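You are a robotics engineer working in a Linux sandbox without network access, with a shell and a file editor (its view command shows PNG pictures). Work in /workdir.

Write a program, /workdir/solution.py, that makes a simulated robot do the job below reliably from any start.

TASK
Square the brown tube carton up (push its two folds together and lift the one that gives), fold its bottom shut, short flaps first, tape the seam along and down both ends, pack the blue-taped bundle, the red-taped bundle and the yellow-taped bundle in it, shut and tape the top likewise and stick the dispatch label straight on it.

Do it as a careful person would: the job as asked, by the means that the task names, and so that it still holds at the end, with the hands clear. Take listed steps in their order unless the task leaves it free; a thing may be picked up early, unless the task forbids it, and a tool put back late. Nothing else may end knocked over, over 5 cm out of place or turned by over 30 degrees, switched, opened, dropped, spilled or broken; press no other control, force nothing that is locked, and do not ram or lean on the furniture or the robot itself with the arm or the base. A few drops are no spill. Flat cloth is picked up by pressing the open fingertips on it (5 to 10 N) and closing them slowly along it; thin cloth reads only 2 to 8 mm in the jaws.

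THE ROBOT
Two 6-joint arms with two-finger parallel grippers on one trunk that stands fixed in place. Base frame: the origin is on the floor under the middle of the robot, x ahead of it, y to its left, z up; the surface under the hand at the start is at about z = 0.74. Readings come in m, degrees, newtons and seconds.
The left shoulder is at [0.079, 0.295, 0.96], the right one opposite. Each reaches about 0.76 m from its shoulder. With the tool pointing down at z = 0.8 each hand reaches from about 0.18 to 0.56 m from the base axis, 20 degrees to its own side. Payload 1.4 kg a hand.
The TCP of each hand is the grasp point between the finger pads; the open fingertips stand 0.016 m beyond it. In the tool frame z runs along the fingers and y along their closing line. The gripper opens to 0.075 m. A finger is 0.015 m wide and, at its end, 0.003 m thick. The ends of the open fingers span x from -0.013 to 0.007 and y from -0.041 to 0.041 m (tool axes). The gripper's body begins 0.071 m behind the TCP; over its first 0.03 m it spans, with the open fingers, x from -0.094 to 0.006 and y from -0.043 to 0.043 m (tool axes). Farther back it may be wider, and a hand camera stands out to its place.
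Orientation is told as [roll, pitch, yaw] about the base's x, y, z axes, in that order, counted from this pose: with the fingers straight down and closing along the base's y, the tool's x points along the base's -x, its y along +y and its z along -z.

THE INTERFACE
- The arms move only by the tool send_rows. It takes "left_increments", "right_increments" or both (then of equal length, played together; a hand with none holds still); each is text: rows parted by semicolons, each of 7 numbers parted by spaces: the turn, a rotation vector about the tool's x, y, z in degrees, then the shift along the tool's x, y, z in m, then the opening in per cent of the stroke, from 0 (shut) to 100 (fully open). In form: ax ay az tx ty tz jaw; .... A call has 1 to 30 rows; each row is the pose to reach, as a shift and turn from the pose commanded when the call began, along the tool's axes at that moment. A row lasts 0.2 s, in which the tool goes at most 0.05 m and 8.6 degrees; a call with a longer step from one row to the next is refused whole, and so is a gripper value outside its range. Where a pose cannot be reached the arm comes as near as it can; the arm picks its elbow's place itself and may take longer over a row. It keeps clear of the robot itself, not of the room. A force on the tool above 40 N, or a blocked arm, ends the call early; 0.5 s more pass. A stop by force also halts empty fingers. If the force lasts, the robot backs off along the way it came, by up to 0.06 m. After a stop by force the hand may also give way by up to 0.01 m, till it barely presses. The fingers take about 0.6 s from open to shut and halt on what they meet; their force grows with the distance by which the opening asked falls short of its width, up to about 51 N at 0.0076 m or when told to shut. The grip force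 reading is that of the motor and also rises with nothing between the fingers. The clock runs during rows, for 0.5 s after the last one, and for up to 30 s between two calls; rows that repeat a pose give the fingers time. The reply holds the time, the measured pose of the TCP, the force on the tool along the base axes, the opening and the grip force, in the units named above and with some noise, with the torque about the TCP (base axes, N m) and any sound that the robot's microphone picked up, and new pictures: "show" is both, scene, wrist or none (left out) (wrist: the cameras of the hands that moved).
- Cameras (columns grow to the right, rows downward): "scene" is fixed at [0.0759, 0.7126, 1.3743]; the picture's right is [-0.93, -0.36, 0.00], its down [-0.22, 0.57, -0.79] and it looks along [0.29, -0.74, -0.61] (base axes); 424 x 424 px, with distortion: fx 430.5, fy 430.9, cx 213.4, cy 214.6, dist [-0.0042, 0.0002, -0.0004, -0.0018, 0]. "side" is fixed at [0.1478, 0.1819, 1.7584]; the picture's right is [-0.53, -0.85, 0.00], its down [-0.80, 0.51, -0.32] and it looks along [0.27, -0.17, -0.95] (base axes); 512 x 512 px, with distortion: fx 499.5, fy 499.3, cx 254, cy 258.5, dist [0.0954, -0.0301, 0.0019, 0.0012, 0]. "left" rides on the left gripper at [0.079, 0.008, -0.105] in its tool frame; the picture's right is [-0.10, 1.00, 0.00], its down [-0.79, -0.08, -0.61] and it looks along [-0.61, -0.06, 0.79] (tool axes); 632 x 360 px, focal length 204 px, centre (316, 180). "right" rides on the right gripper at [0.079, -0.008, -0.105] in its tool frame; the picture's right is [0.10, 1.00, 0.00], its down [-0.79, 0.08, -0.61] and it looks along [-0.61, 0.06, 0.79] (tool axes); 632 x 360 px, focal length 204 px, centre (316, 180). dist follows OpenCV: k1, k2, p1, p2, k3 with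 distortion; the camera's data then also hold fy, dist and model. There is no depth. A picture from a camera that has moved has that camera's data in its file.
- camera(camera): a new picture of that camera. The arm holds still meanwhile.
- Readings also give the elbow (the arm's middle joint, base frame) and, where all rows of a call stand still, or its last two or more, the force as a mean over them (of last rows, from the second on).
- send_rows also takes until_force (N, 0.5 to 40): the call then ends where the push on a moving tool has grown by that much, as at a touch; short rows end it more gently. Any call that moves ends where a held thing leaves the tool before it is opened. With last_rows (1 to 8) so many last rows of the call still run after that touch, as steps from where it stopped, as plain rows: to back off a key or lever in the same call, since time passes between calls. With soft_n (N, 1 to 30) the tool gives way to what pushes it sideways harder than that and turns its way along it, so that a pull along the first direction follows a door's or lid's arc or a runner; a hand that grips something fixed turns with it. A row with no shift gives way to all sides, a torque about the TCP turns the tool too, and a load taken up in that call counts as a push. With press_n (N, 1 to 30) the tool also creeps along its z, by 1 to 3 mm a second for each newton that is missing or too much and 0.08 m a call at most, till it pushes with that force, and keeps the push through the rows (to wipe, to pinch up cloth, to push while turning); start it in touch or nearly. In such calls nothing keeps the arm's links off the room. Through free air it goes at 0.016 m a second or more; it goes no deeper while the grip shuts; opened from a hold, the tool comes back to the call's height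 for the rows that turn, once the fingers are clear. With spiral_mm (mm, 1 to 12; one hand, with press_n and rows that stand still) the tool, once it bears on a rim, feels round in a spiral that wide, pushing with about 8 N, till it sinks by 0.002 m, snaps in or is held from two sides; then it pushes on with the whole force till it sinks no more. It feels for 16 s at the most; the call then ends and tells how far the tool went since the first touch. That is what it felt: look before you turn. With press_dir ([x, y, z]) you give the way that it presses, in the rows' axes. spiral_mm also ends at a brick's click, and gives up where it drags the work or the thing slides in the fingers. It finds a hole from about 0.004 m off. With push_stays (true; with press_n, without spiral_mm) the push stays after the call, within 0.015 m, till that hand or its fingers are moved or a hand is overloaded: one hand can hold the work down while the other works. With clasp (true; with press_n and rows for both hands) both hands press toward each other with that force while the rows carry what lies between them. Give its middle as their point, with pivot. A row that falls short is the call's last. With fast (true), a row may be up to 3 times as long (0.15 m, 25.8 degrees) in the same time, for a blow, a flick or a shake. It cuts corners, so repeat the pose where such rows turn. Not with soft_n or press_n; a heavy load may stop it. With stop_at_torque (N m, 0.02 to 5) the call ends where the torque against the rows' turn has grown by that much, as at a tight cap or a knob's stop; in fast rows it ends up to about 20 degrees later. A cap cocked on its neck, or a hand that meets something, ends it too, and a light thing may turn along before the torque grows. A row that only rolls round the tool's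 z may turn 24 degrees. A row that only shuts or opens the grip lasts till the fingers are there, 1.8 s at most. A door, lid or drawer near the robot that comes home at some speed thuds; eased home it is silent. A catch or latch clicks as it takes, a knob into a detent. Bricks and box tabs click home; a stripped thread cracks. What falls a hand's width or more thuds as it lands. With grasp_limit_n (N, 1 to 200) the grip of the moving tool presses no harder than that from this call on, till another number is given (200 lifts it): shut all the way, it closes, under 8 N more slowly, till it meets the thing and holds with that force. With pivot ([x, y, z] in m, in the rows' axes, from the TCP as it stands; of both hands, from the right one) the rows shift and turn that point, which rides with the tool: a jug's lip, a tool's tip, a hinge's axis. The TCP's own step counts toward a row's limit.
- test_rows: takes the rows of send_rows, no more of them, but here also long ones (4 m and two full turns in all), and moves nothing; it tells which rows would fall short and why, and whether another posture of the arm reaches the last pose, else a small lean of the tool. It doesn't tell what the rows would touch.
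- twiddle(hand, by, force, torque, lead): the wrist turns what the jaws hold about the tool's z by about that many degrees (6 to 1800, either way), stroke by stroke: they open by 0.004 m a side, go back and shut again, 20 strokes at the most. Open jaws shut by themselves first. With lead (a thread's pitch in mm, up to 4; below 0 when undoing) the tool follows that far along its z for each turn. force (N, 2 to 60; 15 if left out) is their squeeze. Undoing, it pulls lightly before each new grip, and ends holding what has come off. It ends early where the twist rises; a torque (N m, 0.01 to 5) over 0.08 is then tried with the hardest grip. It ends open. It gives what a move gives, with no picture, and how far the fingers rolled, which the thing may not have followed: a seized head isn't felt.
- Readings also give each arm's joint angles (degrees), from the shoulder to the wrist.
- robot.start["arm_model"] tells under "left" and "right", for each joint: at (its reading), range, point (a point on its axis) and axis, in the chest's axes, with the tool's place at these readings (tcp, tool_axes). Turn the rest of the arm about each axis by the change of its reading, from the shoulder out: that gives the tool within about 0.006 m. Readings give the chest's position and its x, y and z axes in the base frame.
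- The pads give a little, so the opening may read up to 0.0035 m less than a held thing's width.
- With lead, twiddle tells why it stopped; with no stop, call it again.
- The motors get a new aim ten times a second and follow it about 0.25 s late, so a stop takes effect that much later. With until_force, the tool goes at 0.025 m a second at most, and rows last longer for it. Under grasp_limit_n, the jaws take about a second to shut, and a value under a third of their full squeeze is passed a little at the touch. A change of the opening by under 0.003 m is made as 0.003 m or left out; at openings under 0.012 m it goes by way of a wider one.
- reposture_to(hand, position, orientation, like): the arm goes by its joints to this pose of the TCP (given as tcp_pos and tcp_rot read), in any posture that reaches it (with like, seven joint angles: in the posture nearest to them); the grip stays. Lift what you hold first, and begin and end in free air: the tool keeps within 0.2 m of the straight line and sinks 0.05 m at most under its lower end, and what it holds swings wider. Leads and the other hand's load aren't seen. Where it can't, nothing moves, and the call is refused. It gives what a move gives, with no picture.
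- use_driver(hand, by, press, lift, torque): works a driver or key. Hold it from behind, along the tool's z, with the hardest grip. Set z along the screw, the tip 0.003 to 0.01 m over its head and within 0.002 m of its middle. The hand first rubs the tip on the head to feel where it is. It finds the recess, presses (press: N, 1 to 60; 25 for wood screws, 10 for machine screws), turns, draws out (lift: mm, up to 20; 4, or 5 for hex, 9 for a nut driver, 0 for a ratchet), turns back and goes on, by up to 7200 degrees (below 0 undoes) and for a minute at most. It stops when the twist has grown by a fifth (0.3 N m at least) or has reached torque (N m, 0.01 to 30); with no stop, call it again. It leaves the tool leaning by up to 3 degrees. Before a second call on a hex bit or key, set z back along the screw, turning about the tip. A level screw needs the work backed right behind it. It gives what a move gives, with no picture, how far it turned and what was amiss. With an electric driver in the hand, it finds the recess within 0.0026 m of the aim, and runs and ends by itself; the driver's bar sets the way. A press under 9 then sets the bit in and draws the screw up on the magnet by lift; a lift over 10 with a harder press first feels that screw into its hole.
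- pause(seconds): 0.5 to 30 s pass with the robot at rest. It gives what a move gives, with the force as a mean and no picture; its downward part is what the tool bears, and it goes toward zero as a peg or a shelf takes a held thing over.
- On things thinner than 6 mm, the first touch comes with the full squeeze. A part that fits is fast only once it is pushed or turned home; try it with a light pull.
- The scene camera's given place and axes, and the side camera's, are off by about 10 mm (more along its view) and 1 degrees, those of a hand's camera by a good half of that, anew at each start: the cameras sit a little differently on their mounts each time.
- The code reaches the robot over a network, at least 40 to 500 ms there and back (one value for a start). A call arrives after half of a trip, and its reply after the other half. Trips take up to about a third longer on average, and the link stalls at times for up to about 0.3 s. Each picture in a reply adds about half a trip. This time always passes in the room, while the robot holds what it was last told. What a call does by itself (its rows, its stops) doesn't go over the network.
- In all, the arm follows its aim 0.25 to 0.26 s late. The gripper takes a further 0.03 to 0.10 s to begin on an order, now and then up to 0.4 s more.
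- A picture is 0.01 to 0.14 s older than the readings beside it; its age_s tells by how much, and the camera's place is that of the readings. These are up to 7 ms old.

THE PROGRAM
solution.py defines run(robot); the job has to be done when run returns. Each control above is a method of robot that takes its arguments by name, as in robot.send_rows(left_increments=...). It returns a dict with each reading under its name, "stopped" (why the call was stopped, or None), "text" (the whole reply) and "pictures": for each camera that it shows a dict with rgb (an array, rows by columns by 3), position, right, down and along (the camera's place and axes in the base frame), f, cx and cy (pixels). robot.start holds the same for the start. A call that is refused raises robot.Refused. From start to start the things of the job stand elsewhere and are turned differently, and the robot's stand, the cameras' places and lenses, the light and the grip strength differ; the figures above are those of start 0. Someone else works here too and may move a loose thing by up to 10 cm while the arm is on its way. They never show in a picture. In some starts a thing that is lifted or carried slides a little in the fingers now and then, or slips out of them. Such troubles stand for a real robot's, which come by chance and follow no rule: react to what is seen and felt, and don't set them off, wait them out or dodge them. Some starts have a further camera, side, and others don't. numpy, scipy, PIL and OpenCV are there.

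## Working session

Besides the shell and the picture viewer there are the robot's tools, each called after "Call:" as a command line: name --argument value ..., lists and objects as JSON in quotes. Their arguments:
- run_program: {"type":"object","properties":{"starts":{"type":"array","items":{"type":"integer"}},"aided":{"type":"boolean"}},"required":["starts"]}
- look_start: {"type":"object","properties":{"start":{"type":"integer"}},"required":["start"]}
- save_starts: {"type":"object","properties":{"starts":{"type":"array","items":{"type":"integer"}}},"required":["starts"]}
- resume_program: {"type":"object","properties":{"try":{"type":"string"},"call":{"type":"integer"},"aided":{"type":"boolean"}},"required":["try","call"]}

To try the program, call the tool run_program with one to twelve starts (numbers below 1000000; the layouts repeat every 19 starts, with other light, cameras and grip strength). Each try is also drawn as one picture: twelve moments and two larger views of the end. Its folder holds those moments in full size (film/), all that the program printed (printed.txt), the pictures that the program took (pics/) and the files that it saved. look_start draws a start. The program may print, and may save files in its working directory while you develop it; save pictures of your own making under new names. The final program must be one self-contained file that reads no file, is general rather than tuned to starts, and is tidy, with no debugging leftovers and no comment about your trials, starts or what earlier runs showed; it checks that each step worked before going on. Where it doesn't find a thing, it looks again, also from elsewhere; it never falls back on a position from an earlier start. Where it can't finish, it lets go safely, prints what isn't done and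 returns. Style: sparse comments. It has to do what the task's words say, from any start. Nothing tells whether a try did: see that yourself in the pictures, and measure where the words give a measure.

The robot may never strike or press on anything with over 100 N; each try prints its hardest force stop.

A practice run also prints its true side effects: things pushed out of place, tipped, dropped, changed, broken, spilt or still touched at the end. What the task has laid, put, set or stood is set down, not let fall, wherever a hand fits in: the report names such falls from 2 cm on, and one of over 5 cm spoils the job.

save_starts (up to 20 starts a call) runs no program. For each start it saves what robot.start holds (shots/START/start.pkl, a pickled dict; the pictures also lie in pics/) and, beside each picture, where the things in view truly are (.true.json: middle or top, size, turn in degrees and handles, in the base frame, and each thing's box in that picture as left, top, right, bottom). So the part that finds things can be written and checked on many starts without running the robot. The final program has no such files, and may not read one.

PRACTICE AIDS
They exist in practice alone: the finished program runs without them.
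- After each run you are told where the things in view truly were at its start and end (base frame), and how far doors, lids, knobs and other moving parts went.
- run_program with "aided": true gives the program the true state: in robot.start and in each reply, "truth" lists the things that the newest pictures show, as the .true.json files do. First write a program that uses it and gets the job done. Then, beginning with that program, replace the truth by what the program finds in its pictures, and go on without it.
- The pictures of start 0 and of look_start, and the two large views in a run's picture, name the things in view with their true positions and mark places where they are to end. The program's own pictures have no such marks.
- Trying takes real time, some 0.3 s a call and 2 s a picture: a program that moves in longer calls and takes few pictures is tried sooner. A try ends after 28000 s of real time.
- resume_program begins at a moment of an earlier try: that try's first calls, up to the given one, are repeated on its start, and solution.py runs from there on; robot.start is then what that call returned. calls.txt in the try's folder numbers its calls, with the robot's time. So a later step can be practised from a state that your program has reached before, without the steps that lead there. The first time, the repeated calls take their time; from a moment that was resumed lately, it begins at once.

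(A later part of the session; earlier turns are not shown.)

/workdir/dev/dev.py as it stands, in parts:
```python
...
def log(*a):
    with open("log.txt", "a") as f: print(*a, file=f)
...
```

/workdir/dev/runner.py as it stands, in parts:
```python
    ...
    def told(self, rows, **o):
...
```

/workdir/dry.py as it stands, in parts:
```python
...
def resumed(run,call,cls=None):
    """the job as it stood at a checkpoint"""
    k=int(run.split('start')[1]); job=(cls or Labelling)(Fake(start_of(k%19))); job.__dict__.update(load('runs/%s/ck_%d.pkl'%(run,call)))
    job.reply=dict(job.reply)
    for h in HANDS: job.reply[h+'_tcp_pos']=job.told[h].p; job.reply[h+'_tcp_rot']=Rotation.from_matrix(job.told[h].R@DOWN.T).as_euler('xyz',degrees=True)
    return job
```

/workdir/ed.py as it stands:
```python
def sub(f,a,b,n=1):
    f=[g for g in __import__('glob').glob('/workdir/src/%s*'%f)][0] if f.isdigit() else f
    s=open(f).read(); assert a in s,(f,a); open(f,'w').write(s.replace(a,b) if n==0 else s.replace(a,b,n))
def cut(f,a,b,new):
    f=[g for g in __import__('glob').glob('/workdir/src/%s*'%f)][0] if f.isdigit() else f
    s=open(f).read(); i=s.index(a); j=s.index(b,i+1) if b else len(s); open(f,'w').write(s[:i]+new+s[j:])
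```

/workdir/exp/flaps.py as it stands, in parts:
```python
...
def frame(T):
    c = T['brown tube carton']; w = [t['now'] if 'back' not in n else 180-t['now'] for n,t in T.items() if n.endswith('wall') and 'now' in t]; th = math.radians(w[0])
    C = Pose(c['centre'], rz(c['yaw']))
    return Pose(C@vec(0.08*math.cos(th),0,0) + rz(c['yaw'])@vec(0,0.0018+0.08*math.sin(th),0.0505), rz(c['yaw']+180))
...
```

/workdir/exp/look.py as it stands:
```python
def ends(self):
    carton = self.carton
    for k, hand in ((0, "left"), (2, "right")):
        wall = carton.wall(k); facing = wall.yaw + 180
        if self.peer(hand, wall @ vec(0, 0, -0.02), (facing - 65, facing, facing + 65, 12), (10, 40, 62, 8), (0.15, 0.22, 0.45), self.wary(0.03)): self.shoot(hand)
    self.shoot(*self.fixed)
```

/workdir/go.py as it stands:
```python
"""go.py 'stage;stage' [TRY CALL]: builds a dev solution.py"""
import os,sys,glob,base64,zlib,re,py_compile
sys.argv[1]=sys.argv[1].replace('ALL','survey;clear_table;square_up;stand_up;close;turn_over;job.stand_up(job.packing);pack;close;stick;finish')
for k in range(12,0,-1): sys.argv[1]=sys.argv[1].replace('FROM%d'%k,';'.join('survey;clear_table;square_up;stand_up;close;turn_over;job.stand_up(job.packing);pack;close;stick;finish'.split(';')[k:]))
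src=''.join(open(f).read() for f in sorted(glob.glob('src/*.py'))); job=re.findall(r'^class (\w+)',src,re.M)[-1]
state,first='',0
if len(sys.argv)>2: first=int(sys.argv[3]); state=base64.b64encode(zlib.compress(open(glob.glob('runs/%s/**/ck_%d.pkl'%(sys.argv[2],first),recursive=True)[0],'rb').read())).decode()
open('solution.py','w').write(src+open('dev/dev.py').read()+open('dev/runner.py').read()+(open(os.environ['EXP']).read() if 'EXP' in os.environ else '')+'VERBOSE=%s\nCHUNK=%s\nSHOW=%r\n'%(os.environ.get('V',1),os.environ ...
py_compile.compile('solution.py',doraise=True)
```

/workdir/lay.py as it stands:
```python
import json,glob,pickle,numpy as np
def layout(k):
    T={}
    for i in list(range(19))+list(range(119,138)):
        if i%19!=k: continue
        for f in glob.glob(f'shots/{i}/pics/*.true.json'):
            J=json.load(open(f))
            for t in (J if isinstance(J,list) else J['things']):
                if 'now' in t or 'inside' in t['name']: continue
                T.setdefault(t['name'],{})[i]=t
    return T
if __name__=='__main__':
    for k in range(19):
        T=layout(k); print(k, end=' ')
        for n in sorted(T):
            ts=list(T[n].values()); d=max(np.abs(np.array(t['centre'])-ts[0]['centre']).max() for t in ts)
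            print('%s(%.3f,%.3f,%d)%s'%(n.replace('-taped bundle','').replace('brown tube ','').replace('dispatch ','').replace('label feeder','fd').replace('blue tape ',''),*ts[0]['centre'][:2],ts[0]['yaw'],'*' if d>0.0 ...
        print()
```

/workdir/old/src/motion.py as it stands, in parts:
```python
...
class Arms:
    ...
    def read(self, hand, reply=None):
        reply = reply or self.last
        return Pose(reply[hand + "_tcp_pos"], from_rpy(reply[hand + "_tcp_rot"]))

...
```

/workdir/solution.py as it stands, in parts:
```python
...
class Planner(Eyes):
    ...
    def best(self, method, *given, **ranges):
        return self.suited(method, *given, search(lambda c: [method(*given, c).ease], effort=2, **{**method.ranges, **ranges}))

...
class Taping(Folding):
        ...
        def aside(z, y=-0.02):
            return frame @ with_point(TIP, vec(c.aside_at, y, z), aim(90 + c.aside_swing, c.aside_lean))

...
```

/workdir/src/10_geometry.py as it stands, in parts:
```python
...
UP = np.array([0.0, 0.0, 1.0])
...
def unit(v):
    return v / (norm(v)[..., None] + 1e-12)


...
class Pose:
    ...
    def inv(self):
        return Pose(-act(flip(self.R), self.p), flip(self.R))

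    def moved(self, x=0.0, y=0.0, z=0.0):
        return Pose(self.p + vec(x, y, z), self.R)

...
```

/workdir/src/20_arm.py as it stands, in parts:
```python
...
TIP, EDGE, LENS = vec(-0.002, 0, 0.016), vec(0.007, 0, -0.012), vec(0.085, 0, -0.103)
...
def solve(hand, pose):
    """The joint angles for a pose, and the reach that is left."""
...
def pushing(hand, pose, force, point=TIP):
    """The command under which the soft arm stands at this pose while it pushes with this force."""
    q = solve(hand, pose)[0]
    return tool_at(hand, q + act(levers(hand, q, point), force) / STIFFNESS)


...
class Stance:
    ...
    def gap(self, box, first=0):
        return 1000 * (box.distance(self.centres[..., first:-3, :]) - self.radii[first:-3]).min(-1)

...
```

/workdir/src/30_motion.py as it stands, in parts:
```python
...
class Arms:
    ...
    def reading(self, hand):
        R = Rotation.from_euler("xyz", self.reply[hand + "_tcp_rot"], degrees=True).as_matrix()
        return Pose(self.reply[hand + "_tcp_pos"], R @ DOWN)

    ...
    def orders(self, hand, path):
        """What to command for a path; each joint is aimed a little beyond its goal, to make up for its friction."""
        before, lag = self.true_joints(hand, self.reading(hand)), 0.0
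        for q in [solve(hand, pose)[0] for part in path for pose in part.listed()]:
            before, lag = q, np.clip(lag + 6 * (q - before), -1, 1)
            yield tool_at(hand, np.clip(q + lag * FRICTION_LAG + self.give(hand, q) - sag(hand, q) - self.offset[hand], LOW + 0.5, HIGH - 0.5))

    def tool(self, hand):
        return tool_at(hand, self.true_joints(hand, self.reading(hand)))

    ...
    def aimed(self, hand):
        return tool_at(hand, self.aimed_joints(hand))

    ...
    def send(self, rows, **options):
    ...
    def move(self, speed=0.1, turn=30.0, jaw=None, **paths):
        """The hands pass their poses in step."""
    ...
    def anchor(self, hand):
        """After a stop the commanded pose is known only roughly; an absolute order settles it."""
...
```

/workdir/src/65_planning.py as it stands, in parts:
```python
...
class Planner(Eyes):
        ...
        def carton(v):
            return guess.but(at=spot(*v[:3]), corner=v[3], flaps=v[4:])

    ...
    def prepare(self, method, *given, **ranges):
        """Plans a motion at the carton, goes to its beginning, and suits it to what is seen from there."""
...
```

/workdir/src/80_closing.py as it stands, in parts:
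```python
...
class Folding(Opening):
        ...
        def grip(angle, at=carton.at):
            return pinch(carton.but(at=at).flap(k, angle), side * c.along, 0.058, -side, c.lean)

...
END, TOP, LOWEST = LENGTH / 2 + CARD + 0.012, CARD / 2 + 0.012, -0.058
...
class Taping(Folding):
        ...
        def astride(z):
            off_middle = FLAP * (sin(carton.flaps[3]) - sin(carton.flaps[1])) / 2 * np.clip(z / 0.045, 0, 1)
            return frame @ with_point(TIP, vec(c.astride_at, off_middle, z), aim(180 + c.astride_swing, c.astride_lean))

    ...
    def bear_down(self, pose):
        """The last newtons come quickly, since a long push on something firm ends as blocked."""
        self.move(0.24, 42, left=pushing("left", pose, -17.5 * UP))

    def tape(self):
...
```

```bash
cd /workdir && cat > exp/block.py <<'E'
def block(self):
    m = self.prepare(self.taping, lean=-5.35)
    def rep(tag, a=None):
        a, b = a or self.told["left"], last[0] or self.reading("left")
        log("heard", tag, "gap %.3f %.1f" % a.gap(b), np.round(solve("left", a)[0] - solve("left", b)[0], 1))
    last = [None]
    def settle():
        self.told["left"] = self.reading("left"); self.anchor("left"); last[0] = None
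        for z, down, jaw in ((0.09, 0, 100), (0.062, 0, 100), (0.045, 6, 100), (0.035, 9, 75), (0.025, 10, 58), (0.015, 10, 45), (0.005, 10, 35)):
            self.move(0.08, jaw={"left": jaw}, left=pushing("left", m.astride(z), -down * UP))
        last[0] = self.reading("left"); rep("settled")
    def rows(downs): return [(p, 35) for p in self.orders("left", [pushing("left", m.astride(0.005), -np.array(downs)[:, None] * UP)])]
    for step, per_call in ((0.5, 30), (1, 1), (2, 1), (0.25, 4)):
        settle()
        todo = rows(np.arange(10 + step, 24.1, step))
        try:
            for i in range(0, len(todo), per_call):
                self.send({"left": todo[i:i + per_call]})
            rep("passed %s" % step)
        except Trouble as e:
            k = i + int(re.findall(r"row (\d+)", str(e))[0]) - 1
            rep("blocked step %s at %.1f N" % (step, 10 + step * (k + 1)), todo[k][0])
E
EXP=exp/block.py V=0 python3 go.py 'block(job)' 107_start4 366
```

```text
(no output)
```

Call:
resume_program --try "107_start4" --call 366 --aided true

```text
start 4: the program ran to its end; ended at 665 s after 23 calls; force stops 0; side effects: tube carton front bottom is still touched; tc gun is still touched; picture: runs/116_start4/film.png
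truly, at the start (base frame, m): brown tube carton middle [0.343, -0.011, 0.742], turned -71.0 degrees; blue-taped bundle middle [0.445, 0.186, 0.758], turned -94.0 degrees; brown tube carton inside top [0.301, -0.025, 0.823], turned -71.0 degrees; red-taped bundle middle [0.477, 0.265, 0.758], turned -89.0 degrees; yellow-taped bundle middle [0.498, 0.382, 0.758], turned 109.0 degrees; dispatch label middle [0.705, -0.185, 0.815], turned -101.0 degrees; brown tube carton front bottom flap middle [0.256, -0.04, 0.742], turned to 0.0 degrees (shut 90.0, open 0.0); brown tube carton left bottom flap middle [0.247, -0.001, 0.748], turned to 0.0 degrees (shut 90.0, open 0.0); brown tube carton left wall middle [0.33, 0.027, 0.748], turned to 2.0 degrees (shut 90.0, open 0.0); brown tube carton back bottom flap middle [0.308, -0.192, 0.751], turned to 0.0 degrees (shut 90.0, open 0.0); brown tube carton back wall middle [0.394, -0.162, 0.751], turned to 178.0 degrees (shut 90.0, open 0.0); brown tube carton left top flap middle [0.413, 0.055, 0.748], turned to 0.0 degrees (shut 90.0, open 0.0); brown tube carton front top flap middle [0.429, 0.019, 0.742], turned to 0.0 degrees (shut 90.0, open 0.0); brown tube carton back top flap middle [0.481, -0.133, 0.751], turned to 0.0 degrees (shut 90.0, open 0.0); blue tape gun middle [0.443, -0.398, 0.769], turned 5.0 degrees
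truly, at the end (base frame, m): brown tube carton middle [0.423, -0.132, 0.871], turned -30.0 degrees; blue-taped bundle middle [0.421, 0.499, 0.758], turned -107.0 degrees; brown tube carton inside top [0.463, -0.06, 0.916], turned -30.0 degrees; red-taped bundle middle [0.431, 0.582, 0.758], turned -108.0 degrees; yellow-taped bundle middle [0.437, 0.666, 0.758], turned -108.0 degrees; dispatch label middle [0.705, -0.185, 0.815], turned -101.0 degrees; brown tube carton left bottom flap middle [0.393, -0.02, 0.92], turned to 87.2 degrees (shut 90.0, open 0.0); brown tube carton front bottom flap middle [0.436, -0.108, 0.953], turned to 40.9 degrees (shut 90.0, open 0.0); blue tape gun middle [0.6, -0.178, 1.018], turned -89.0 degrees; brown tube carton left wall middle [0.357, 0.0, 0.871], turned to 89.9 degrees (shut 90.0, open 0.0); brown tube carton back bottom flap middle [0.488, -0.017, 0.948], turned to 50.8 degrees (shut 90.0, open 0.0); brown tube carton right bottom flap middle [0.534, -0.101, 0.92], turned to 87.2 degrees (shut 90.0, open 0.0); brown tube carton back wall middle [0.503, 0.011, 0.871], turned to 90.1 degrees (shut 90.0, open 0.0); brown tube carton left top flap middle [0.358, -0.001, 0.784], turned to 1.1 degrees (shut 90.0, open 0.0); brown tube carton right wall middle [0.569, -0.12, 0.871], turned to 89.9 degrees (shut 90.0, open 0.0); brown tube carton back top flap middle [0.503, 0.01, 0.78], turned to 1.2 degrees (shut 90.0, open 0.0)
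truly, parts that move: brown tube carton front bottom flap turns from 90 (shut) to 0 (open) degrees: 0 at the start, 0 to 90.1 on the way, 40.9 at the end; brown tube carton left bottom flap turns from 90 (shut) to 0 (open) degrees: 0 at the start, 0 to 89.8 on the way, 87.2 at the end; brown tube carton left wall turns from 90 (shut) to 0 (open) degrees: 2 at the start, 2 to 89.9 on the way, 89.9 at the end; brown tube carton back bottom flap turns from 90 (shut) to 0 (open) degrees: 0 at the start, 0 to 90.1 on the way, 50.8 at the end; brown tube carton back wall turns from 90 (shut) to 0 (open) degrees: 178 at the start, 90.1 to 178 on the way, 90.1 at the end; brown tube carton left top flap turns from 90 (shut) to 0 (open) degrees: 0 at the start, 0 to 1.2 on the way, 1.1 at the end; brown tube carton front top flap turns from 90 (shut) to 0 (open) degrees: 0 at the start, 0 to 1.4 on the way, 1.4 at the end; brown tube carton back top flap turns from 90 (shut) to 0 (open) degrees: 0 at the start, -0.4 to 1.5 on the way, 1.2 at the end
TROUBLE block(job) a move was cut short (stopped in row 2 (left hand): the held thing left the tool; the commanded pose is now the measured one)
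```

```bash
cd /workdir && grep "heard\|TROUB\|stopped\|send_rows" runs/116_start4/log.txt | sed 's/heard //; s/  */ /g; s/\[ /[/g' | cut -c1-110 | head -c 3000
```

```text
settled gap 0.081 14.6 [0.2 3.7 3.1 7.6 -1.7 0.2]
 <383 send_rows> stopped in row 28 (left hand): the arm was blocked (hand on something outside); the commanded
blocked step 0.5 at 24.0 N gap 0.181 34.6 [0.2 8.4 7. 18.8 -4.6 0.3]
 <389 send_rows> stopped in row 2 (left hand): the held thing left the tool; the commanded pose is now the mea
 389 TROUBLE in move: a move was cut short (stopped in row 2 (left hand): the held
```

```bash
cd /workdir && cat > /tmp/e.py <<'E'
from ed import *
sub('80','''        """The last newtons come quickly, since a long push on something firm ends as blocked."""
        self.move(0.24, 42, left=pushing("left", pose, -17.5 * UP))
''','''        """A hard push has to end in rows that stand still, or it counts as blocked."""
        self.move(0.08, left=[pushing("left", pose, -18 * UP)] * 4)
''')
E
./py /tmp/e.py && EXP=exp/look.py CHUNK=6 python3 go.py 'setattr(job,"firmness",1);job.lay_tape(-5.35);ends(job)' 107_start4 366
```

```text
(no output)
```

Call:
resume_program --try "107_start4" --call 366 --aided true

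```text
start 4: the program ran to its end; ended at 653 s after 19 calls; force stops 0; side effects: tube carton back bottom is still touched; tube carton front bottom is still touched; tc gun is still touched; picture: runs/117_start4/film.png
truly, at the start (base frame, m): brown tube carton middle [0.343, -0.011, 0.742], turned -71.0 degrees; blue-taped bundle middle [0.445, 0.186, 0.758], turned -94.0 degrees; brown tube carton inside top [0.301, -0.025, 0.823], turned -71.0 degrees; red-taped bundle middle [0.477, 0.265, 0.758], turned -89.0 degrees; yellow-taped bundle middle [0.498, 0.382, 0.758], turned 109.0 degrees; dispatch label middle [0.705, -0.185, 0.815], turned -101.0 degrees; brown tube carton front bottom flap middle [0.256, -0.04, 0.742], turned to 0.0 degrees (shut 90.0, open 0.0); brown tube carton left bottom flap middle [0.247, -0.001, 0.748], turned to 0.0 degrees (shut 90.0, open 0.0); brown tube carton left wall middle [0.33, 0.027, 0.748], turned to 2.0 degrees (shut 90.0, open 0.0); brown tube carton back bottom flap middle [0.308, -0.192, 0.751], turned to 0.0 degrees (shut 90.0, open 0.0); brown tube carton back wall middle [0.394, -0.162, 0.751], turned to 178.0 degrees (shut 90.0, open 0.0); brown tube carton left top flap middle [0.413, 0.055, 0.748], turned to 0.0 degrees (shut 90.0, open 0.0); brown tube carton front top flap middle [0.429, 0.019, 0.742], turned to 0.0 degrees (shut 90.0, open 0.0); brown tube carton back top flap middle [0.481, -0.133, 0.751], turned to 0.0 degrees (shut 90.0, open 0.0); blue tape gun middle [0.443, -0.398, 0.769], turned 5.0 degrees
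truly, at the end (base frame, m): brown tube carton middle [0.423, -0.171, 0.871], turned -24.0 degrees; blue-taped bundle middle [0.421, 0.499, 0.758], turned -107.0 degrees; brown tube carton inside top [0.457, -0.097, 0.916], turned -24.0 degrees; red-taped bundle middle [0.431, 0.582, 0.758], turned -108.0 degrees; yellow-taped bundle middle [0.437, 0.666, 0.758], turned -108.0 degrees; dispatch label middle [0.705, -0.185, 0.815], turned -101.0 degrees; brown tube carton left bottom flap middle [0.383, -0.063, 0.919], turned to 89.0 degrees (shut 90.0, open 0.0); brown tube carton front bottom flap middle [0.439, -0.135, 0.933], turned to 74.3 degrees (shut 90.0, open 0.0); brown tube carton back bottom flap middle [0.474, -0.058, 0.93], turned to 78.5 degrees (shut 90.0, open 0.0); blue tape gun middle [0.61, -0.176, 1.047], turned -48.0 degrees; brown tube carton left wall middle [0.346, -0.046, 0.871], turned to 89.8 degrees (shut 90.0, open 0.0); brown tube carton back wall middle [0.491, -0.022, 0.871], turned to 90.2 degrees (shut 90.0, open 0.0); brown tube carton right bottom flap middle [0.531, -0.13, 0.919], turned to 89.0 degrees (shut 90.0, open 0.0); brown tube carton left top flap middle [0.347, -0.046, 0.784], turned to 1.1 degrees (shut 90.0, open 0.0); brown tube carton right wall middle [0.568, -0.147, 0.871], turned to 89.8 degrees (shut 90.0, open 0.0); brown tube carton back top flap middle [0.491, -0.022, 0.78], turned to 0.1 degrees (shut 90.0, open 0.0)
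truly, parts that move: brown tube carton front bottom flap turns from 90 (shut) to 0 (open) degrees: 0 at the start, 0 to 90.3 on the way, 74.3 at the end; brown tube carton left bottom flap turns from 90 (shut) to 0 (open) degrees: 0 at the start, 0 to 90 on the way, 89 at the end; brown tube carton left wall turns from 90 (shut) to 0 (open) degrees: 2 at the start, 2 to 89.9 on the way, 89.8 at the end; brown tube carton back bottom flap turns from 90 (shut) to 0 (open) degrees: 0 at the start, 0 to 90.2 on the way, 78.5 at the end; brown tube carton back wall turns from 90 (shut) to 0 (open) degrees: 178 at the start, 90.1 to 178 on the way, 90.2 at the end; brown tube carton left top flap turns from 90 (shut) to 0 (open) degrees: 0 at the start, 0 to 1.2 on the way, 1.1 at the end; brown tube carton front top flap turns from 90 (shut) to 0 (open) degrees: 0 at the start, 0 to 1.4 on the way, 1.4 at the end; brown tube carton back top flap turns from 90 (shut) to 0 (open) degrees: 0 at the start, -0.4 to 0.3 on the way, 0.1 at the end
TROUBLE job.lay_tape(-5.35) a move was cut short (stopped in row 7 (left hand): the arm was blocked (hand on something outside); the commanded pose is now the measured one)
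```

```bash
cd /workdir && ./tl | tail -n +8 | head -c 6000
```

```text
 384 L[389 -65 925.8] f[1.3 -0.4 -12.2] w25.8 
 <385 send_rows> stopped in row 7 (left hand): the arm was blocked (hand on something outside); the commanded pose is now the meas
 385 L[405 -78 946.9] f[0. 0. 0.] w26.0  bb78 fb74
 385 TROUBLE in move: a move was cut short (stopped in row 7 (left hand): the arm 
```

```bash
cd /workdir
cat > /tmp/e.py <<'E'
from ed import *
sub('80','''        """A hard push has to end in rows that stand still, or it counts as blocked."""
        self.move(0.08, left=[pushing("left", pose, -18 * UP)] * 4)
''','''        """The last newtons come in small steps, since a long push on something firm ends as blocked."""
        for down in np.linspace(13.5, 18, 7):
            self.move(0.08, left=pushing("left", pose, -down * UP))
''')
E
./py /tmp/e.py && EXP=exp/look.py CHUNK=6 python3 go.py 'setattr(job,"firmness",1);job.lay_tape(-5.35);ends(job)' 107_start4 366
```

```text
(no output)
```

Call:
resume_program --try "107_start4" --call 366 --aided true

```text
start 4: the program ran to its end; ended at 656 s after 23 calls; force stops 0; side effects: tube carton back bottom is still touched; tube carton front bottom is still touched; tc gun is still touched; picture: runs/118_start4/film.png
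truly, at the start (base frame, m): brown tube carton middle [0.343, -0.011, 0.742], turned -71.0 degrees; blue-taped bundle middle [0.445, 0.186, 0.758], turned -94.0 degrees; brown tube carton inside top [0.301, -0.025, 0.823], turned -71.0 degrees; red-taped bundle middle [0.477, 0.265, 0.758], turned -89.0 degrees; yellow-taped bundle middle [0.498, 0.382, 0.758], turned 109.0 degrees; dispatch label middle [0.705, -0.185, 0.815], turned -101.0 degrees; brown tube carton front bottom flap middle [0.256, -0.04, 0.742], turned to 0.0 degrees (shut 90.0, open 0.0); brown tube carton left bottom flap middle [0.247, -0.001, 0.748], turned to 0.0 degrees (shut 90.0, open 0.0); brown tube carton left wall middle [0.33, 0.027, 0.748], turned to 2.0 degrees (shut 90.0, open 0.0); brown tube carton back bottom flap middle [0.308, -0.192, 0.751], turned to 0.0 degrees (shut 90.0, open 0.0); brown tube carton back wall middle [0.394, -0.162, 0.751], turned to 178.0 degrees (shut 90.0, open 0.0); brown tube carton left top flap middle [0.413, 0.055, 0.748], turned to 0.0 degrees (shut 90.0, open 0.0); brown tube carton front top flap middle [0.429, 0.019, 0.742], turned to 0.0 degrees (shut 90.0, open 0.0); brown tube carton back top flap middle [0.481, -0.133, 0.751], turned to 0.0 degrees (shut 90.0, open 0.0); blue tape gun middle [0.443, -0.398, 0.769], turned 5.0 degrees
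truly, at the end (base frame, m): brown tube carton middle [0.423, -0.171, 0.871], turned -24.0 degrees; blue-taped bundle middle [0.421, 0.499, 0.758], turned -107.0 degrees; brown tube carton inside top [0.457, -0.096, 0.916], turned -24.0 degrees; red-taped bundle middle [0.431, 0.582, 0.758], turned -108.0 degrees; yellow-taped bundle middle [0.437, 0.666, 0.758], turned -108.0 degrees; dispatch label middle [0.705, -0.185, 0.815], turned -101.0 degrees; brown tube carton left bottom flap middle [0.383, -0.062, 0.919], turned to 89.0 degrees (shut 90.0, open 0.0); brown tube carton front bottom flap middle [0.439, -0.135, 0.934], turned to 73.6 degrees (shut 90.0, open 0.0); brown tube carton back bottom flap middle [0.475, -0.058, 0.931], turned to 78.0 degrees (shut 90.0, open 0.0); blue tape gun middle [0.611, -0.177, 1.047], turned -46.0 degrees; brown tube carton left wall middle [0.346, -0.046, 0.871], turned to 89.9 degrees (shut 90.0, open 0.0); brown tube carton back wall middle [0.491, -0.022, 0.871], turned to 90.1 degrees (shut 90.0, open 0.0); brown tube carton right bottom flap middle [0.531, -0.13, 0.919], turned to 89.0 degrees (shut 90.0, open 0.0); brown tube carton left top flap middle [0.347, -0.046, 0.784], turned to 1.1 degrees (shut 90.0, open 0.0); brown tube carton right wall middle [0.568, -0.146, 0.871], turned to 89.9 degrees (shut 90.0, open 0.0); brown tube carton back top flap middle [0.491, -0.022, 0.78], turned to 0.6 degrees (shut 90.0, open 0.0)
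truly, parts that move: brown tube carton front bottom flap turns from 90 (shut) to 0 (open) degrees: 0 at the start, 0 to 90.3 on the way, 73.6 at the end; brown tube carton left bottom flap turns from 90 (shut) to 0 (open) degrees: 0 at the start, 0 to 90 on the way, 89 at the end; brown tube carton left wall turns from 90 (shut) to 0 (open) degrees: 2 at the start, 2 to 89.9 on the way, 89.9 at the end; brown tube carton back bottom flap turns from 90 (shut) to 0 (open) degrees: 0 at the start, 0 to 90.3 on the way, 78 at the end; brown tube carton back wall turns from 90 (shut) to 0 (open) degrees: 178 at the start, 90.1 to 178 on the way, 90.1 at the end; brown tube carton left top flap turns from 90 (shut) to 0 (open) degrees: 0 at the start, 0 to 1.2 on the way, 1.1 at the end; brown tube carton front top flap turns from 90 (shut) to 0 (open) degrees: 0 at the start, 0 to 1.4 on the way, 1.4 at the end; brown tube carton back top flap turns from 90 (shut) to 0 (open) degrees: 0 at the start, -0.4 to 0.6 on the way, 0.6 at the end
TROUBLE job.lay_tape(-5.35) a move was cut short (stopped in row 1 (left hand): the arm was blocked (hand on something outside); the commanded pose is now the measured one)
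```

```bash
cd /workdir && ./tl | tail -n +14 | head -c 6000
```

```text
 389 L[407 -79 947.3] f[0. 0. 0.] w26.0  bb78 fb74
 389 TROUBLE in move: a move was cut short (stopped in row 1 (left hand): the arm 
```

```bash
cd /workdir && cat > exp/block.py <<'E'
def block(self):
    m = self.prepare(self.taping, lean=-5.35)
    def rep(tag):
        a, b = self.told["left"], self.reading("left")
        log("heard", tag, "gap %.3f %.1f" % a.gap(b), np.round(solve("left", a)[0] - solve("left", b)[0], 1), self.reply["left_force"], np.round(1000 * (self.carton.frame.inv() @ self.tool("left") @ TIP), 1))
    def settle():
        for z, down, jaw in ((0.09, 0, 100), (0.062, 0, 100), (0.045, 6, 100), (0.035, 9, 75), (0.025, 11, 58), (0.015, 11, 45), (0.005, 11, 35)):
            self.move(0.08, jaw={"left": jaw}, left=pushing("left", m.astride(z), -down * UP))
        rep("settled")
    P = lambda down: pushing("left", m.astride(0.003), -down * UP)
    settle()
    tests = {"back": [P(20), P(19)], "back2": [P(22), P(19)], "jitter": [P(19).moved(x=0.0003 * (k % 2)) for k in range(12)], "long": [P(19)] * 14}
    for name, path in tests.items():
        try:
            self.move(0.08, left=path); rep("passed " + name)
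            self.move(0.08, left=P(11))
        except Trouble as e:
            log("heard blocked", name)
            self.told["left"] = self.reading("left"); self.anchor("left")
            self.move(0.08, left=self.tool("left").moved(z=0.06)); self.grip("left", 100); settle()
E
EXP=exp/block.py V=0 python3 go.py 'block(job)' 107_start4 366
```

```text
(no output)
```

Call:
resume_program --try "107_start4" --call 366 --aided true

```text
start 4: the program ran to its end; ended at 716 s after 59 calls; force stops 0; side effects: tube carton front bottom is still touched; tc gun is still touched; picture: runs/119_start4/film.png
truly, at the start (base frame, m): brown tube carton middle [0.343, -0.011, 0.742], turned -71.0 degrees; blue-taped bundle middle [0.445, 0.186, 0.758], turned -94.0 degrees; brown tube carton inside top [0.301, -0.025, 0.823], turned -71.0 degrees; red-taped bundle middle [0.477, 0.265, 0.758], turned -89.0 degrees; yellow-taped bundle middle [0.498, 0.382, 0.758], turned 109.0 degrees; dispatch label middle [0.705, -0.185, 0.815], turned -101.0 degrees; brown tube carton front bottom flap middle [0.256, -0.04, 0.742], turned to 0.0 degrees (shut 90.0, open 0.0); brown tube carton left bottom flap middle [0.247, -0.001, 0.748], turned to 0.0 degrees (shut 90.0, open 0.0); brown tube carton left wall middle [0.33, 0.027, 0.748], turned to 2.0 degrees (shut 90.0, open 0.0); brown tube carton back bottom flap middle [0.308, -0.192, 0.751], turned to 0.0 degrees (shut 90.0, open 0.0); brown tube carton back wall middle [0.394, -0.162, 0.751], turned to 178.0 degrees (shut 90.0, open 0.0); brown tube carton left top flap middle [0.413, 0.055, 0.748], turned to 0.0 degrees (shut 90.0, open 0.0); brown tube carton front top flap middle [0.429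, 0.019, 0.742], turned to 0.0 degrees (shut 90.0, open 0.0); brown tube carton back top flap middle [0.481, -0.133, 0.751], turned to 0.0 degrees (shut 90.0, open 0.0); blue tape gun middle [0.443, -0.398, 0.769], turned 5.0 degrees
truly, at the end (base frame, m): brown tube carton middle [0.402, -0.149, 0.871], turned -31.0 degrees; blue-taped bundle middle [0.421, 0.499, 0.758], turned -107.0 degrees; brown tube carton inside top [0.443, -0.079, 0.916], turned -31.0 degrees; red-taped bundle middle [0.431, 0.582, 0.758], turned -108.0 degrees; yellow-taped bundle middle [0.437, 0.666, 0.758], turned -108.0 degrees; dispatch label middle [0.705, -0.185, 0.815], turned -101.0 degrees; brown tube carton left bottom flap middle [0.374, -0.038, 0.918], turned to 90.0 degrees (shut 90.0, open 0.0); brown tube carton front bottom flap middle [0.422, -0.114, 0.922], turned to 90.3 degrees (shut 90.0, open 0.0); blue tape gun middle [0.596, -0.191, 0.974], turned -125.0 degrees; brown tube carton back bottom flap middle [0.47, -0.037, 0.946], turned to 53.3 degrees (shut 90.0, open 0.0); brown tube carton left wall middle [0.339, -0.017, 0.871], turned to 89.5 degrees (shut 90.0, open 0.0); brown tube carton right bottom flap middle [0.514, -0.12, 0.918], turned to 90.0 degrees (shut 90.0, open 0.0); brown tube carton back wall middle [0.486, -0.009, 0.871], turned to 90.5 degrees (shut 90.0, open 0.0); brown tube carton right wall middle [0.549, -0.141, 0.871], turned to 89.5 degrees (shut 90.0, open 0.0); brown tube carton left top flap middle [0.34, -0.017, 0.784], turned to 1.1 degrees (shut 90.0, open 0.0); brown tube carton back top flap middle [0.485, -0.011, 0.78], turned to 2.5 degrees (shut 90.0, open 0.0)
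truly, parts that move: brown tube carton front bottom flap turns from 90 (shut) to 0 (open) degrees: 0 at the start, 0 to 90.3 on the way, 90.3 at the end; brown tube carton left bottom flap turns from 90 (shut) to 0 (open) degrees: 0 at the start, 0 to 90 on the way, 90 at the end; brown tube carton left wall turns from 90 (shut) to 0 (open) degrees: 2 at the start, 2 to 89.8 on the way, 89.5 at the end; brown tube carton back bottom flap turns from 90 (shut) to 0 (open) degrees: 0 at the start, 0 to 90.3 on the way, 53.3 at the end; brown tube carton back wall turns from 90 (shut) to 0 (open) degrees: 178 at the start, 90.2 to 178 on the way, 90.5 at the end; brown tube carton left top flap turns from 90 (shut) to 0 (open) degrees: 0 at the start, 0 to 1.2 on the way, 1.1 at the end; brown tube carton front top flap turns from 90 (shut) to 0 (open) degrees: 0 at the start, 0 to 1.4 on the way, 1.4 at the end; brown tube carton back top flap turns from 90 (shut) to 0 (open) degrees: 0 at the start, -0.4 to 3 on the way, 2.5 at the end
```

```bash
cd /workdir && grep "heard\|TROUB\|stopped\|send_rows" runs/119_start4/log.txt | sed 's/heard //; s/  */ /g; s/\[ /[/g' | cut -c1-130 | head -c 3000
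```

```text
settled gap 0.088 16.2 [0.2 4. 3.1 8.9 -1.7 0.2] [0.0, -0.2, 11.6] [63.6 2.6 3.5]
 <382 send_rows> stopped in row 6 (left hand): the arm was blocked (hand on something outside); the commanded pose is now the meas
 382 TROUBLE in move: a move was cut short (stopped in row 6 (left hand): the arm 
blocked back
settled gap 0.089 16.4 [0.3 3.7 3.2 9.3 -1.9 0.2] [-2.8, 3.6, 10.8] [62.2 2.9 2.7]
 <393 send_rows> stopped in row 8 (left hand): the arm was blocked (hand on something outside); the commanded pose is now the meas
 393 TROUBLE in move: a move was cut short (stopped in row 8 (left hand): the arm 
blocked back2
settled gap 0.088 16.4 [0.1 4.1 2.9 9.3 -1.7 0.1] [1.1, 0.1, 11.5] [63.1 2.3 3.5]
 <404 send_rows> stopped in row 15 (left hand): the arm was blocked (hand on something outside); the commanded pose is now the mea
 404 TROUBLE in move: a move was cut short (stopped in row 15 (left hand): the arm
blocked jitter
settled gap 0.089 16.3 [0.1 3.8 3.4 9. -1.6 -0.1] [0.0, 0.1, 11.3] [62.2 2.7 3.6]
 <415 send_rows> stopped in row 17 (left hand): the arm was blocked (hand on something outside); the commanded pose is now the mea
 415 TROUBLE in move: a move was cut short (stopped in row 17 (left hand): the arm
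blocked long
settled gap 0.088 15.9 [0.1 4.1 3.2 8.5 -1.3 0.1] [-0.1, 0.4, 10.6] [65.3 4.6 3.4]
```

```bash
cd /workdir && python3 - <<'E'
s=open('exp/block.py').read()
a=s.index('    tests = {'); b=s.index('        except Trouble')
s=s[:a]+'''    for name in ((3, 4), (1, 3), (1, 12)):
        try:
            for down in np.arange(14, 20.1, name[0]):
                self.send({"left": [(next(self.orders("left", [P(down)])), 35)] * name[1]})
            rep("passed %s" % (name,))
            self.move(0.08, left=P(11))
'''+s[b:].replace('name)','name, down)')
open('exp/block.py','w').write(s)
E
EXP=exp/block.py V=0 python3 go.py 'block(job)' 107_start4 366
```

```text
(no output)
```

Call:
resume_program --try "107_start4" --call 366 --aided true

```text
start 4: the program ran to its end; ended at 710 s after 54 calls; force stops 0; side effects: tube carton front bottom is still touched; tc gun is still touched; tube carton back bottom is still touched; picture: runs/120_start4/film.png
truly, at the start (base frame, m): brown tube carton middle [0.343, -0.011, 0.742], turned -71.0 degrees; blue-taped bundle middle [0.445, 0.186, 0.758], turned -94.0 degrees; brown tube carton inside top [0.301, -0.025, 0.823], turned -71.0 degrees; red-taped bundle middle [0.477, 0.265, 0.758], turned -89.0 degrees; yellow-taped bundle middle [0.498, 0.382, 0.758], turned 109.0 degrees; dispatch label middle [0.705, -0.185, 0.815], turned -101.0 degrees; brown tube carton front bottom flap middle [0.256, -0.04, 0.742], turned to 0.0 degrees (shut 90.0, open 0.0); brown tube carton left bottom flap middle [0.247, -0.001, 0.748], turned to 0.0 degrees (shut 90.0, open 0.0); brown tube carton left wall middle [0.33, 0.027, 0.748], turned to 2.0 degrees (shut 90.0, open 0.0); brown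 tube carton back bottom flap middle [0.308, -0.192, 0.751], turned to 0.0 degrees (shut 90.0, open 0.0); brown tube carton back wall middle [0.394, -0.162, 0.751], turned to 178.0 degrees (shut 90.0, open 0.0); brown tube carton left top flap middle [0.413, 0.055, 0.748], turned to 0.0 degrees (shut 90.0, open 0.0); brown tube carton front top flap middle [0.429, 0.019, 0.742], turned to 0.0 degrees (shut 90.0, open 0.0); brown tube carton back top flap middle [0.481, -0.133, 0.751], turned to 0.0 degrees (shut 90.0, open 0.0); blue tape gun middle [0.443, -0.398, 0.769], turned 5.0 degrees
truly, at the end (base frame, m): brown tube carton middle [0.408, -0.15, 0.871], turned -29.0 degrees; blue-taped bundle middle [0.421, 0.499, 0.758], turned -107.0 degrees; brown tube carton inside top [0.448, -0.079, 0.916], turned -29.0 degrees; red-taped bundle middle [0.431, 0.582, 0.758], turned -108.0 degrees; yellow-taped bundle middle [0.437, 0.666, 0.758], turned -108.0 degrees; dispatch label middle [0.705, -0.185, 0.815], turned -101.0 degrees; brown tube carton left bottom flap middle [0.377, -0.04, 0.918], turned to 90.0 degrees (shut 90.0, open 0.0); brown tube carton front bottom flap middle [0.428, -0.115, 0.922], turned to 90.3 degrees (shut 90.0, open 0.0); brown tube carton back bottom flap middle [0.471, -0.038, 0.942], turned to 60.0 degrees (shut 90.0, open 0.0); blue tape gun middle [0.599, -0.185, 0.995], turned -112.0 degrees; brown tube carton left wall middle [0.341, -0.02, 0.871], turned to 89.7 degrees (shut 90.0, open 0.0); brown tube carton back wall middle [0.488, -0.007, 0.871], turned to 90.3 degrees (shut 90.0, open 0.0); brown tube carton right bottom flap middle [0.519, -0.118, 0.918], turned to 90.0 degrees (shut 90.0, open 0.0); brown tube carton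 left top flap middle [0.342, -0.02, 0.784], turned to 1.1 degrees (shut 90.0, open 0.0); brown tube carton right wall middle [0.554, -0.138, 0.871], turned to 89.7 degrees (shut 90.0, open 0.0); brown tube carton back top flap middle [0.487, -0.009, 0.78], turned to 2.7 degrees (shut 90.0, open 0.0)
truly, parts that move: brown tube carton front bottom flap turns from 90 (shut) to 0 (open) degrees: 0 at the start, 0 to 90.3 on the way, 90.3 at the end; brown tube carton left bottom flap turns from 90 (shut) to 0 (open) degrees: 0 at the start, 0 to 90 on the way, 90 at the end; brown tube carton left wall turns from 90 (shut) to 0 (open) degrees: 2 at the start, 2 to 89.9 on the way, 89.7 at the end; brown tube carton back bottom flap turns from 90 (shut) to 0 (open) degrees: 0 at the start, 0 to 90.3 on the way, 60 at the end; brown tube carton back wall turns from 90 (shut) to 0 (open) degrees: 178 at the start, 90.1 to 178 on the way, 90.3 at the end; brown tube carton left top flap turns from 90 (shut) to 0 (open) degrees: 0 at the start, 0 to 1.2 on the way, 1.1 at the end; brown tube carton front top flap turns from 90 (shut) to 0 (open) degrees: 0 at the start, 0 to 1.4 on the way, 1.4 at the end; brown tube carton back top flap turns from 90 (shut) to 0 (open) degrees: 0 at the start, -0.4 to 2.7 on the way, 2.7 at the end
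```

```bash
cd /workdir && grep "heard\|TROUB\|stopped\|send_rows" runs/120_start4/log.txt | sed 's/heard //; s/  */ /g; s/\[ /[/g' | cut -c1-130 | head -c 3000
```

```text
settled gap 0.088 16.0 [0.2 4.3 2.9 8.7 -1.4 0.2] [0.4, 0.2, 11.7] [65.5 2.6 3.7]
 <383 send_rows> stopped in row 4 (left hand): the arm was blocked (hand on something outside); the commanded pose is now the meas
blocked (3, 4) 17.0
settled gap 0.089 16.4 [0. 3.7 3.4 9.1 -1.8 0.3] [-0.4, -1.0, 11.6] [61.4 2.4 3.4]
 <396 send_rows> stopped in row 3 (left hand): the arm was blocked (hand on something outside); the commanded pose is now the meas
blocked (1, 3) 16.0
settled gap 0.087 16.2 [-0.2 4.5 2.5 9.1 -1.1 -0. ] [-0.1, -0.3, 11.1] [65. 0.9 3.5]
 <410 send_rows> stopped in row 12 (left hand): the arm was blocked (hand on something outside); the commanded pose is now the mea
blocked (1, 12) 17.0
settled gap 0.087 16.1 [0. 4.3 2.9 8.8 -1.4 0.3] [-2.7, 1.0, 10.9] [65.5 2.8 3.4]
```

```bash
cd /workdir && python3 - <<'E'
s=open('exp/block.py').read()
a=s.index('    for name in ((3')
s=s[:a]+'''    for name in ("down", "bend"):
        told = self.told["left"]
        way = -UP if name == "down" else unit(P(20) @ TIP - P(11) @ TIP)
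        self.send({"left": [(told, 35)] * 20}, press_n=20, push_stays=True, press_dir=list(way @ told.R)); rep("pressed " + name)
        self.move(0.05, right=self.aimed("right").moved(z=0.02)); rep("stays")
        self.move(0.05, right=self.aimed("right").moved(z=-0.02)); rep("stays")
        self.move(0.08, left=P(10.5)); rep("after")
    self.move(0.08, left=[m.astride(0.01), m.astride(0.07)]); rep("free")
'''
open('exp/block.py','w').write(s)
E
EXP=exp/block.py V=0 python3 go.py 'block(job)' 107_start4 366
```

```text
(no output)
```

Call:
resume_program --try "107_start4" --call 366 --aided true

```text
start 4: the program ran to its end; ended at 653 s after 16 calls; force stops 0; side effects: tube carton front bottom is still touched; tc gun is still touched; tube carton back bottom is still touched; picture: runs/121_start4/film.png
truly, at the start (base frame, m): brown tube carton middle [0.343, -0.011, 0.742], turned -71.0 degrees; blue-taped bundle middle [0.445, 0.186, 0.758], turned -94.0 degrees; brown tube carton inside top [0.301, -0.025, 0.823], turned -71.0 degrees; red-taped bundle middle [0.477, 0.265, 0.758], turned -89.0 degrees; yellow-taped bundle middle [0.498, 0.382, 0.758], turned 109.0 degrees; dispatch label middle [0.705, -0.185, 0.815], turned -101.0 degrees; brown tube carton front bottom flap middle [0.256, -0.04, 0.742], turned to 0.0 degrees (shut 90.0, open 0.0); brown tube carton left bottom flap middle [0.247, -0.001, 0.748], turned to 0.0 degrees (shut 90.0, open 0.0); brown tube carton left wall middle [0.33, 0.027, 0.748], turned to 2.0 degrees (shut 90.0, open 0.0); brown tube carton back bottom flap middle [0.308, -0.192, 0.751], turned to 0.0 degrees (shut 90.0, open 0.0); brown tube carton back wall middle [0.394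, -0.162, 0.751], turned to 178.0 degrees (shut 90.0, open 0.0); brown tube carton left top flap middle [0.413, 0.055, 0.748], turned to 0.0 degrees (shut 90.0, open 0.0); brown tube carton front top flap middle [0.429, 0.019, 0.742], turned to 0.0 degrees (shut 90.0, open 0.0); brown tube carton back top flap middle [0.481, -0.133, 0.751], turned to 0.0 degrees (shut 90.0, open 0.0); blue tape gun middle [0.443, -0.398, 0.769], turned 5.0 degrees
truly, at the end (base frame, m): brown tube carton middle [0.424, -0.172, 0.871], turned -24.0 degrees; blue-taped bundle middle [0.421, 0.499, 0.758], turned -107.0 degrees; brown tube carton inside top [0.457, -0.098, 0.916], turned -24.0 degrees; red-taped bundle middle [0.431, 0.582, 0.758], turned -108.0 degrees; yellow-taped bundle middle [0.437, 0.666, 0.758], turned -108.0 degrees; dispatch label middle [0.705, -0.185, 0.815], turned -101.0 degrees; brown tube carton front bottom flap middle [0.439, -0.137, 0.937], turned to 69.3 degrees (shut 90.0, open 0.0); brown tube carton back bottom flap middle [0.476, -0.057, 0.939], turned to 65.8 degrees (shut 90.0, open 0.0); brown tube carton left bottom flap middle [0.384, -0.064, 0.919], turned to 88.5 degrees (shut 90.0, open 0.0); blue tape gun middle [0.61, -0.176, 1.047], turned -48.0 degrees; brown tube carton right bottom flap middle [0.532, -0.131, 0.919], turned to 88.4 degrees (shut 90.0, open 0.0); brown tube carton left wall middle [0.346, -0.047, 0.871], turned to 89.8 degrees (shut 90.0, open 0.0); brown tube carton back wall middle [0.491, -0.023, 0.871], turned to 90.2 degrees (shut 90.0, open 0.0); brown tube carton right wall middle [0.569, -0.148, 0.871], turned to 89.8 degrees (shut 90.0, open 0.0); brown tube carton left top flap middle [0.347, -0.048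, 0.784], turned to 1.1 degrees (shut 90.0, open 0.0); brown tube carton back top flap middle [0.491, -0.023, 0.78], turned to 0.3 degrees (shut 90.0, open 0.0)
truly, parts that move: brown tube carton front bottom flap turns from 90 (shut) to 0 (open) degrees: 0 at the start, 0 to 90.3 on the way, 69.3 at the end; brown tube carton left bottom flap turns from 90 (shut) to 0 (open) degrees: 0 at the start, 0 to 90 on the way, 88.5 at the end; brown tube carton left wall turns from 90 (shut) to 0 (open) degrees: 2 at the start, 2 to 89.8 on the way, 89.8 at the end; brown tube carton back bottom flap turns from 90 (shut) to 0 (open) degrees: 0 at the start, 0 to 90.3 on the way, 65.8 at the end; brown tube carton back wall turns from 90 (shut) to 0 (open) degrees: 178 at the start, 90.2 to 178 on the way, 90.2 at the end; brown tube carton left top flap turns from 90 (shut) to 0 (open) degrees: 0 at the start, 0 to 1.2 on the way, 1.1 at the end; brown tube carton front top flap turns from 90 (shut) to 0 (open) degrees: 0 at the start, 0 to 1.4 on the way, 1.4 at the end; brown tube carton back top flap turns from 90 (shut) to 0 (open) degrees: 0 at the start, -0.4 to 0.3 on the way, 0.3 at the end
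TROUBLE block(job) a move was cut short (stopped in row 20 (left hand): the arm was blocked (hand on something outside); the commanded pose is now the measured one)
```

```bash
cd /workdir && grep "heard\|TROUB\|stopped\|send_rows" runs/121_start4/log.txt | sed 's/heard //; s/  */ /g; s/\[ /[/g' | cut -c1-160 | head -c 3000
```

```text
settled gap 0.087 15.9 [0.1 4.2 3.1 8.4 -1.7 0.3] [-0.8, 0.4, 11.0] [65.3 2. 3.5]
 <382 send_rows> stopped in row 20 (left hand): the arm was blocked (hand on something outside); the commanded pose is now the measured one
```

```bash
cd /workdir
cat > /tmp/t.py <<'E'
from dry import *
job = resumed('107_start4', 366)
import solution as S
for lean in (10, 20, 30, 40):
    m = job.best(job.taping, job.carton, lean=(-5.35,)*3, astride_lean=(lean,)*3, aside_lean=(lean,)*3)
    out=[]
    for p in (m.astride(0.003), m.aside(0.002)):
        out += [np.round(np.array(p.gap(S.pushing('left', p, -10*S.UP)))*(100,0.1),2)]
    print(lean, round(m.ease,1), out, {k: round(v,3) for k,v in vars(m.c).items()})
E
sed -n 1,40p dry.py | head -c 2500; ./py /tmp/t.py 2>&1 | cut -c1-300 | tail
```

```text
"""offline: plans only, truth layouts"""
from lib import *
from lay import layout
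GUNS={0:(0.343,-0.448,5),3:(0.784,-0.093,53),10:(0.343,-0.498,5),11:(0.777,-0.068,50),12:(0.343,-0.598,5),14:(0.343,-0.478,5),15:(0.493,-0.498,5),16:(0.493,-0.498,5),17:(0.393,-0.498,5)}
def world(k,cls):
    job=cls(Fake(start_of(k))); T={n:list(v.values())[0] for n,v in layout(k).items()}
    g=T.get('blue tape gun'); g=(*g['centre'][:2],g['yaw']) if g else GUNS[k]; job.note(GUN,g); F=spot(g[0],g[1],g[2]-5)
    for b in BUNDLES: t=T[b.name.replace(' ','-taped ')]; job.note(b,(*t['centre'][:2],t['yaw']+90))
    t=T['dispatch label']; job.note(LABEL,(*t['centre'][:2],t['yaw']+90))
    t=T.get('leaflet'); L=spot(*t['centre'][:2],t['yaw']+90) if t and t['centre'][0]>0.3 else F.along(0.32,0.5); L=L.along(-0.096); job.note(LEAFLET,(*L.p[:2],L.yaw))
    job.table=Box(F,(-0.21,-0.23,-1),(0.42,0.82,1)); job.boxes['walls']=[Box(F,(0.4,-2,-1),(1,2,1)),Box(F,(-2,-2,-1),(2,-0.21,1))]
    cells=PLAN+UP*TABLE; m=np.uint8((job.table.distance(cells)<0.005)|(Box(F,(-0.6,0.82,-1),(0.42,1.4,1)).distance(cells)<0.005)&(PLAN[...,0]>0.19))
    job.footing=CELL*(cv2.distanceTransform(m,cv2.DIST_L2,3)-cv2.distanceTransform(1-m,cv2.DIST_L2,3))
    t=T['brown tube carton']; job.place(Lying(spot(*t['centre'][:2],t['yaw']),2)); return job
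def cs(c): return ' '.join('%s=%.3g'%(k,v) for k,v in vars(c).items() if k!='ease')
def sp(P): return '(%.2f %.2f %.0f)'%(*P.p[:2],P.yaw)
def parked(job,out):
    for b in sorted(BUNDLES,key=lambda b:-norm(job.at[b.name].p-job.carton.at.p)):
        m=job.best(job.taking,job.at[b.name],b); goal=job.parking_place(b,m.grip)
        if goal: job.note(b,(*goal.p[:2],goal.yaw)); out.append('%s %.0f l%.0f>%s'%(b.name[0],m.ease,m.c.lean,sp(goal)))
        else: out.append('%s stays %s'%(b.name[0],[int(np.min(x)) for x in job.parking(job.at[b.name],b,m.grip)]))
PARAMS=0
def why(job,method,*given,c=None,below=15):
    """names the low scores of a plan"""
    c=c or job.best(method,*given).c; found=[]; n=[0]; cls=type(job)
    def add(name,s):
        s=np.ravel(s)
        if s.min()<below: found.append('%d:%s@%d=%.0f'%(n[0],name,s.argmin(),s.min()))
    def ball(s,b,first=0):
        d=b.distance(s.centres[...,first:-3,:])-s.radii[first:-3]; return first+d.reshape(-1,d.shape[-1]).min(0).argmin()
    def ease(*st,beside=None,touch=(),avoid=(),without=()):
        n[0]+=1
        for o in (*st[1:],beside):
            if o: add('apart',st[0].apart(o))
        for s in st:
      10 -46.2 [array([3.35, 0.52]), array([5.22, 0.52])] {'lean': np.float64(-5.35), 'astride_at': np.float64(0.085), 'astride_swing': np.float64(-6.529), 'astride_lean': np.float64(10.0), 'aside_at': np.float64(0.033), 'aside_swing': np.float64(32.111), 'aside_lean': np.float64(10.0), 'ease': np.float64
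20 -39.4 [array([4.31, 0.77]), array([5.11, 0.75])] {'lean': np.float64(-5.35), 'astride_at': np.float64(0.05), 'astride_swing': np.float64(11.093), 'astride_lean': np.float64(20.0), 'aside_at': np.float64(0.011), 'aside_swing': np.float64(31.306), 'aside_lean': np.float64(20.0), 'ease': np.float64(
30 -6.3 [array([5.43, 1.05]), array([5.21, 0.93])] {'lean': np.float64(-5.35), 'astride_at': np.float64(0.085), 'astride_swing': np.float64(-24.989), 'astride_lean': np.float64(30.0), 'aside_at': np.float64(0.012), 'aside_swing': np.float64(26.293), 'aside_lean': np.float64(30.0), 'ease': np.float64
40 16.4 [array([6.68, 1.27]), array([6.27, 1.14])] {'lean': np.float64(-5.35), 'astride_at': np.float64(0.075), 'astride_swing': np.float64(-9.44), 'astride_lean': np.float64(40.0), 'aside_at': np.float64(0.004), 'aside_swing': np.float64(30.14), 'aside_lean': np.float64(40.0), 'ease': np.float64(16
```

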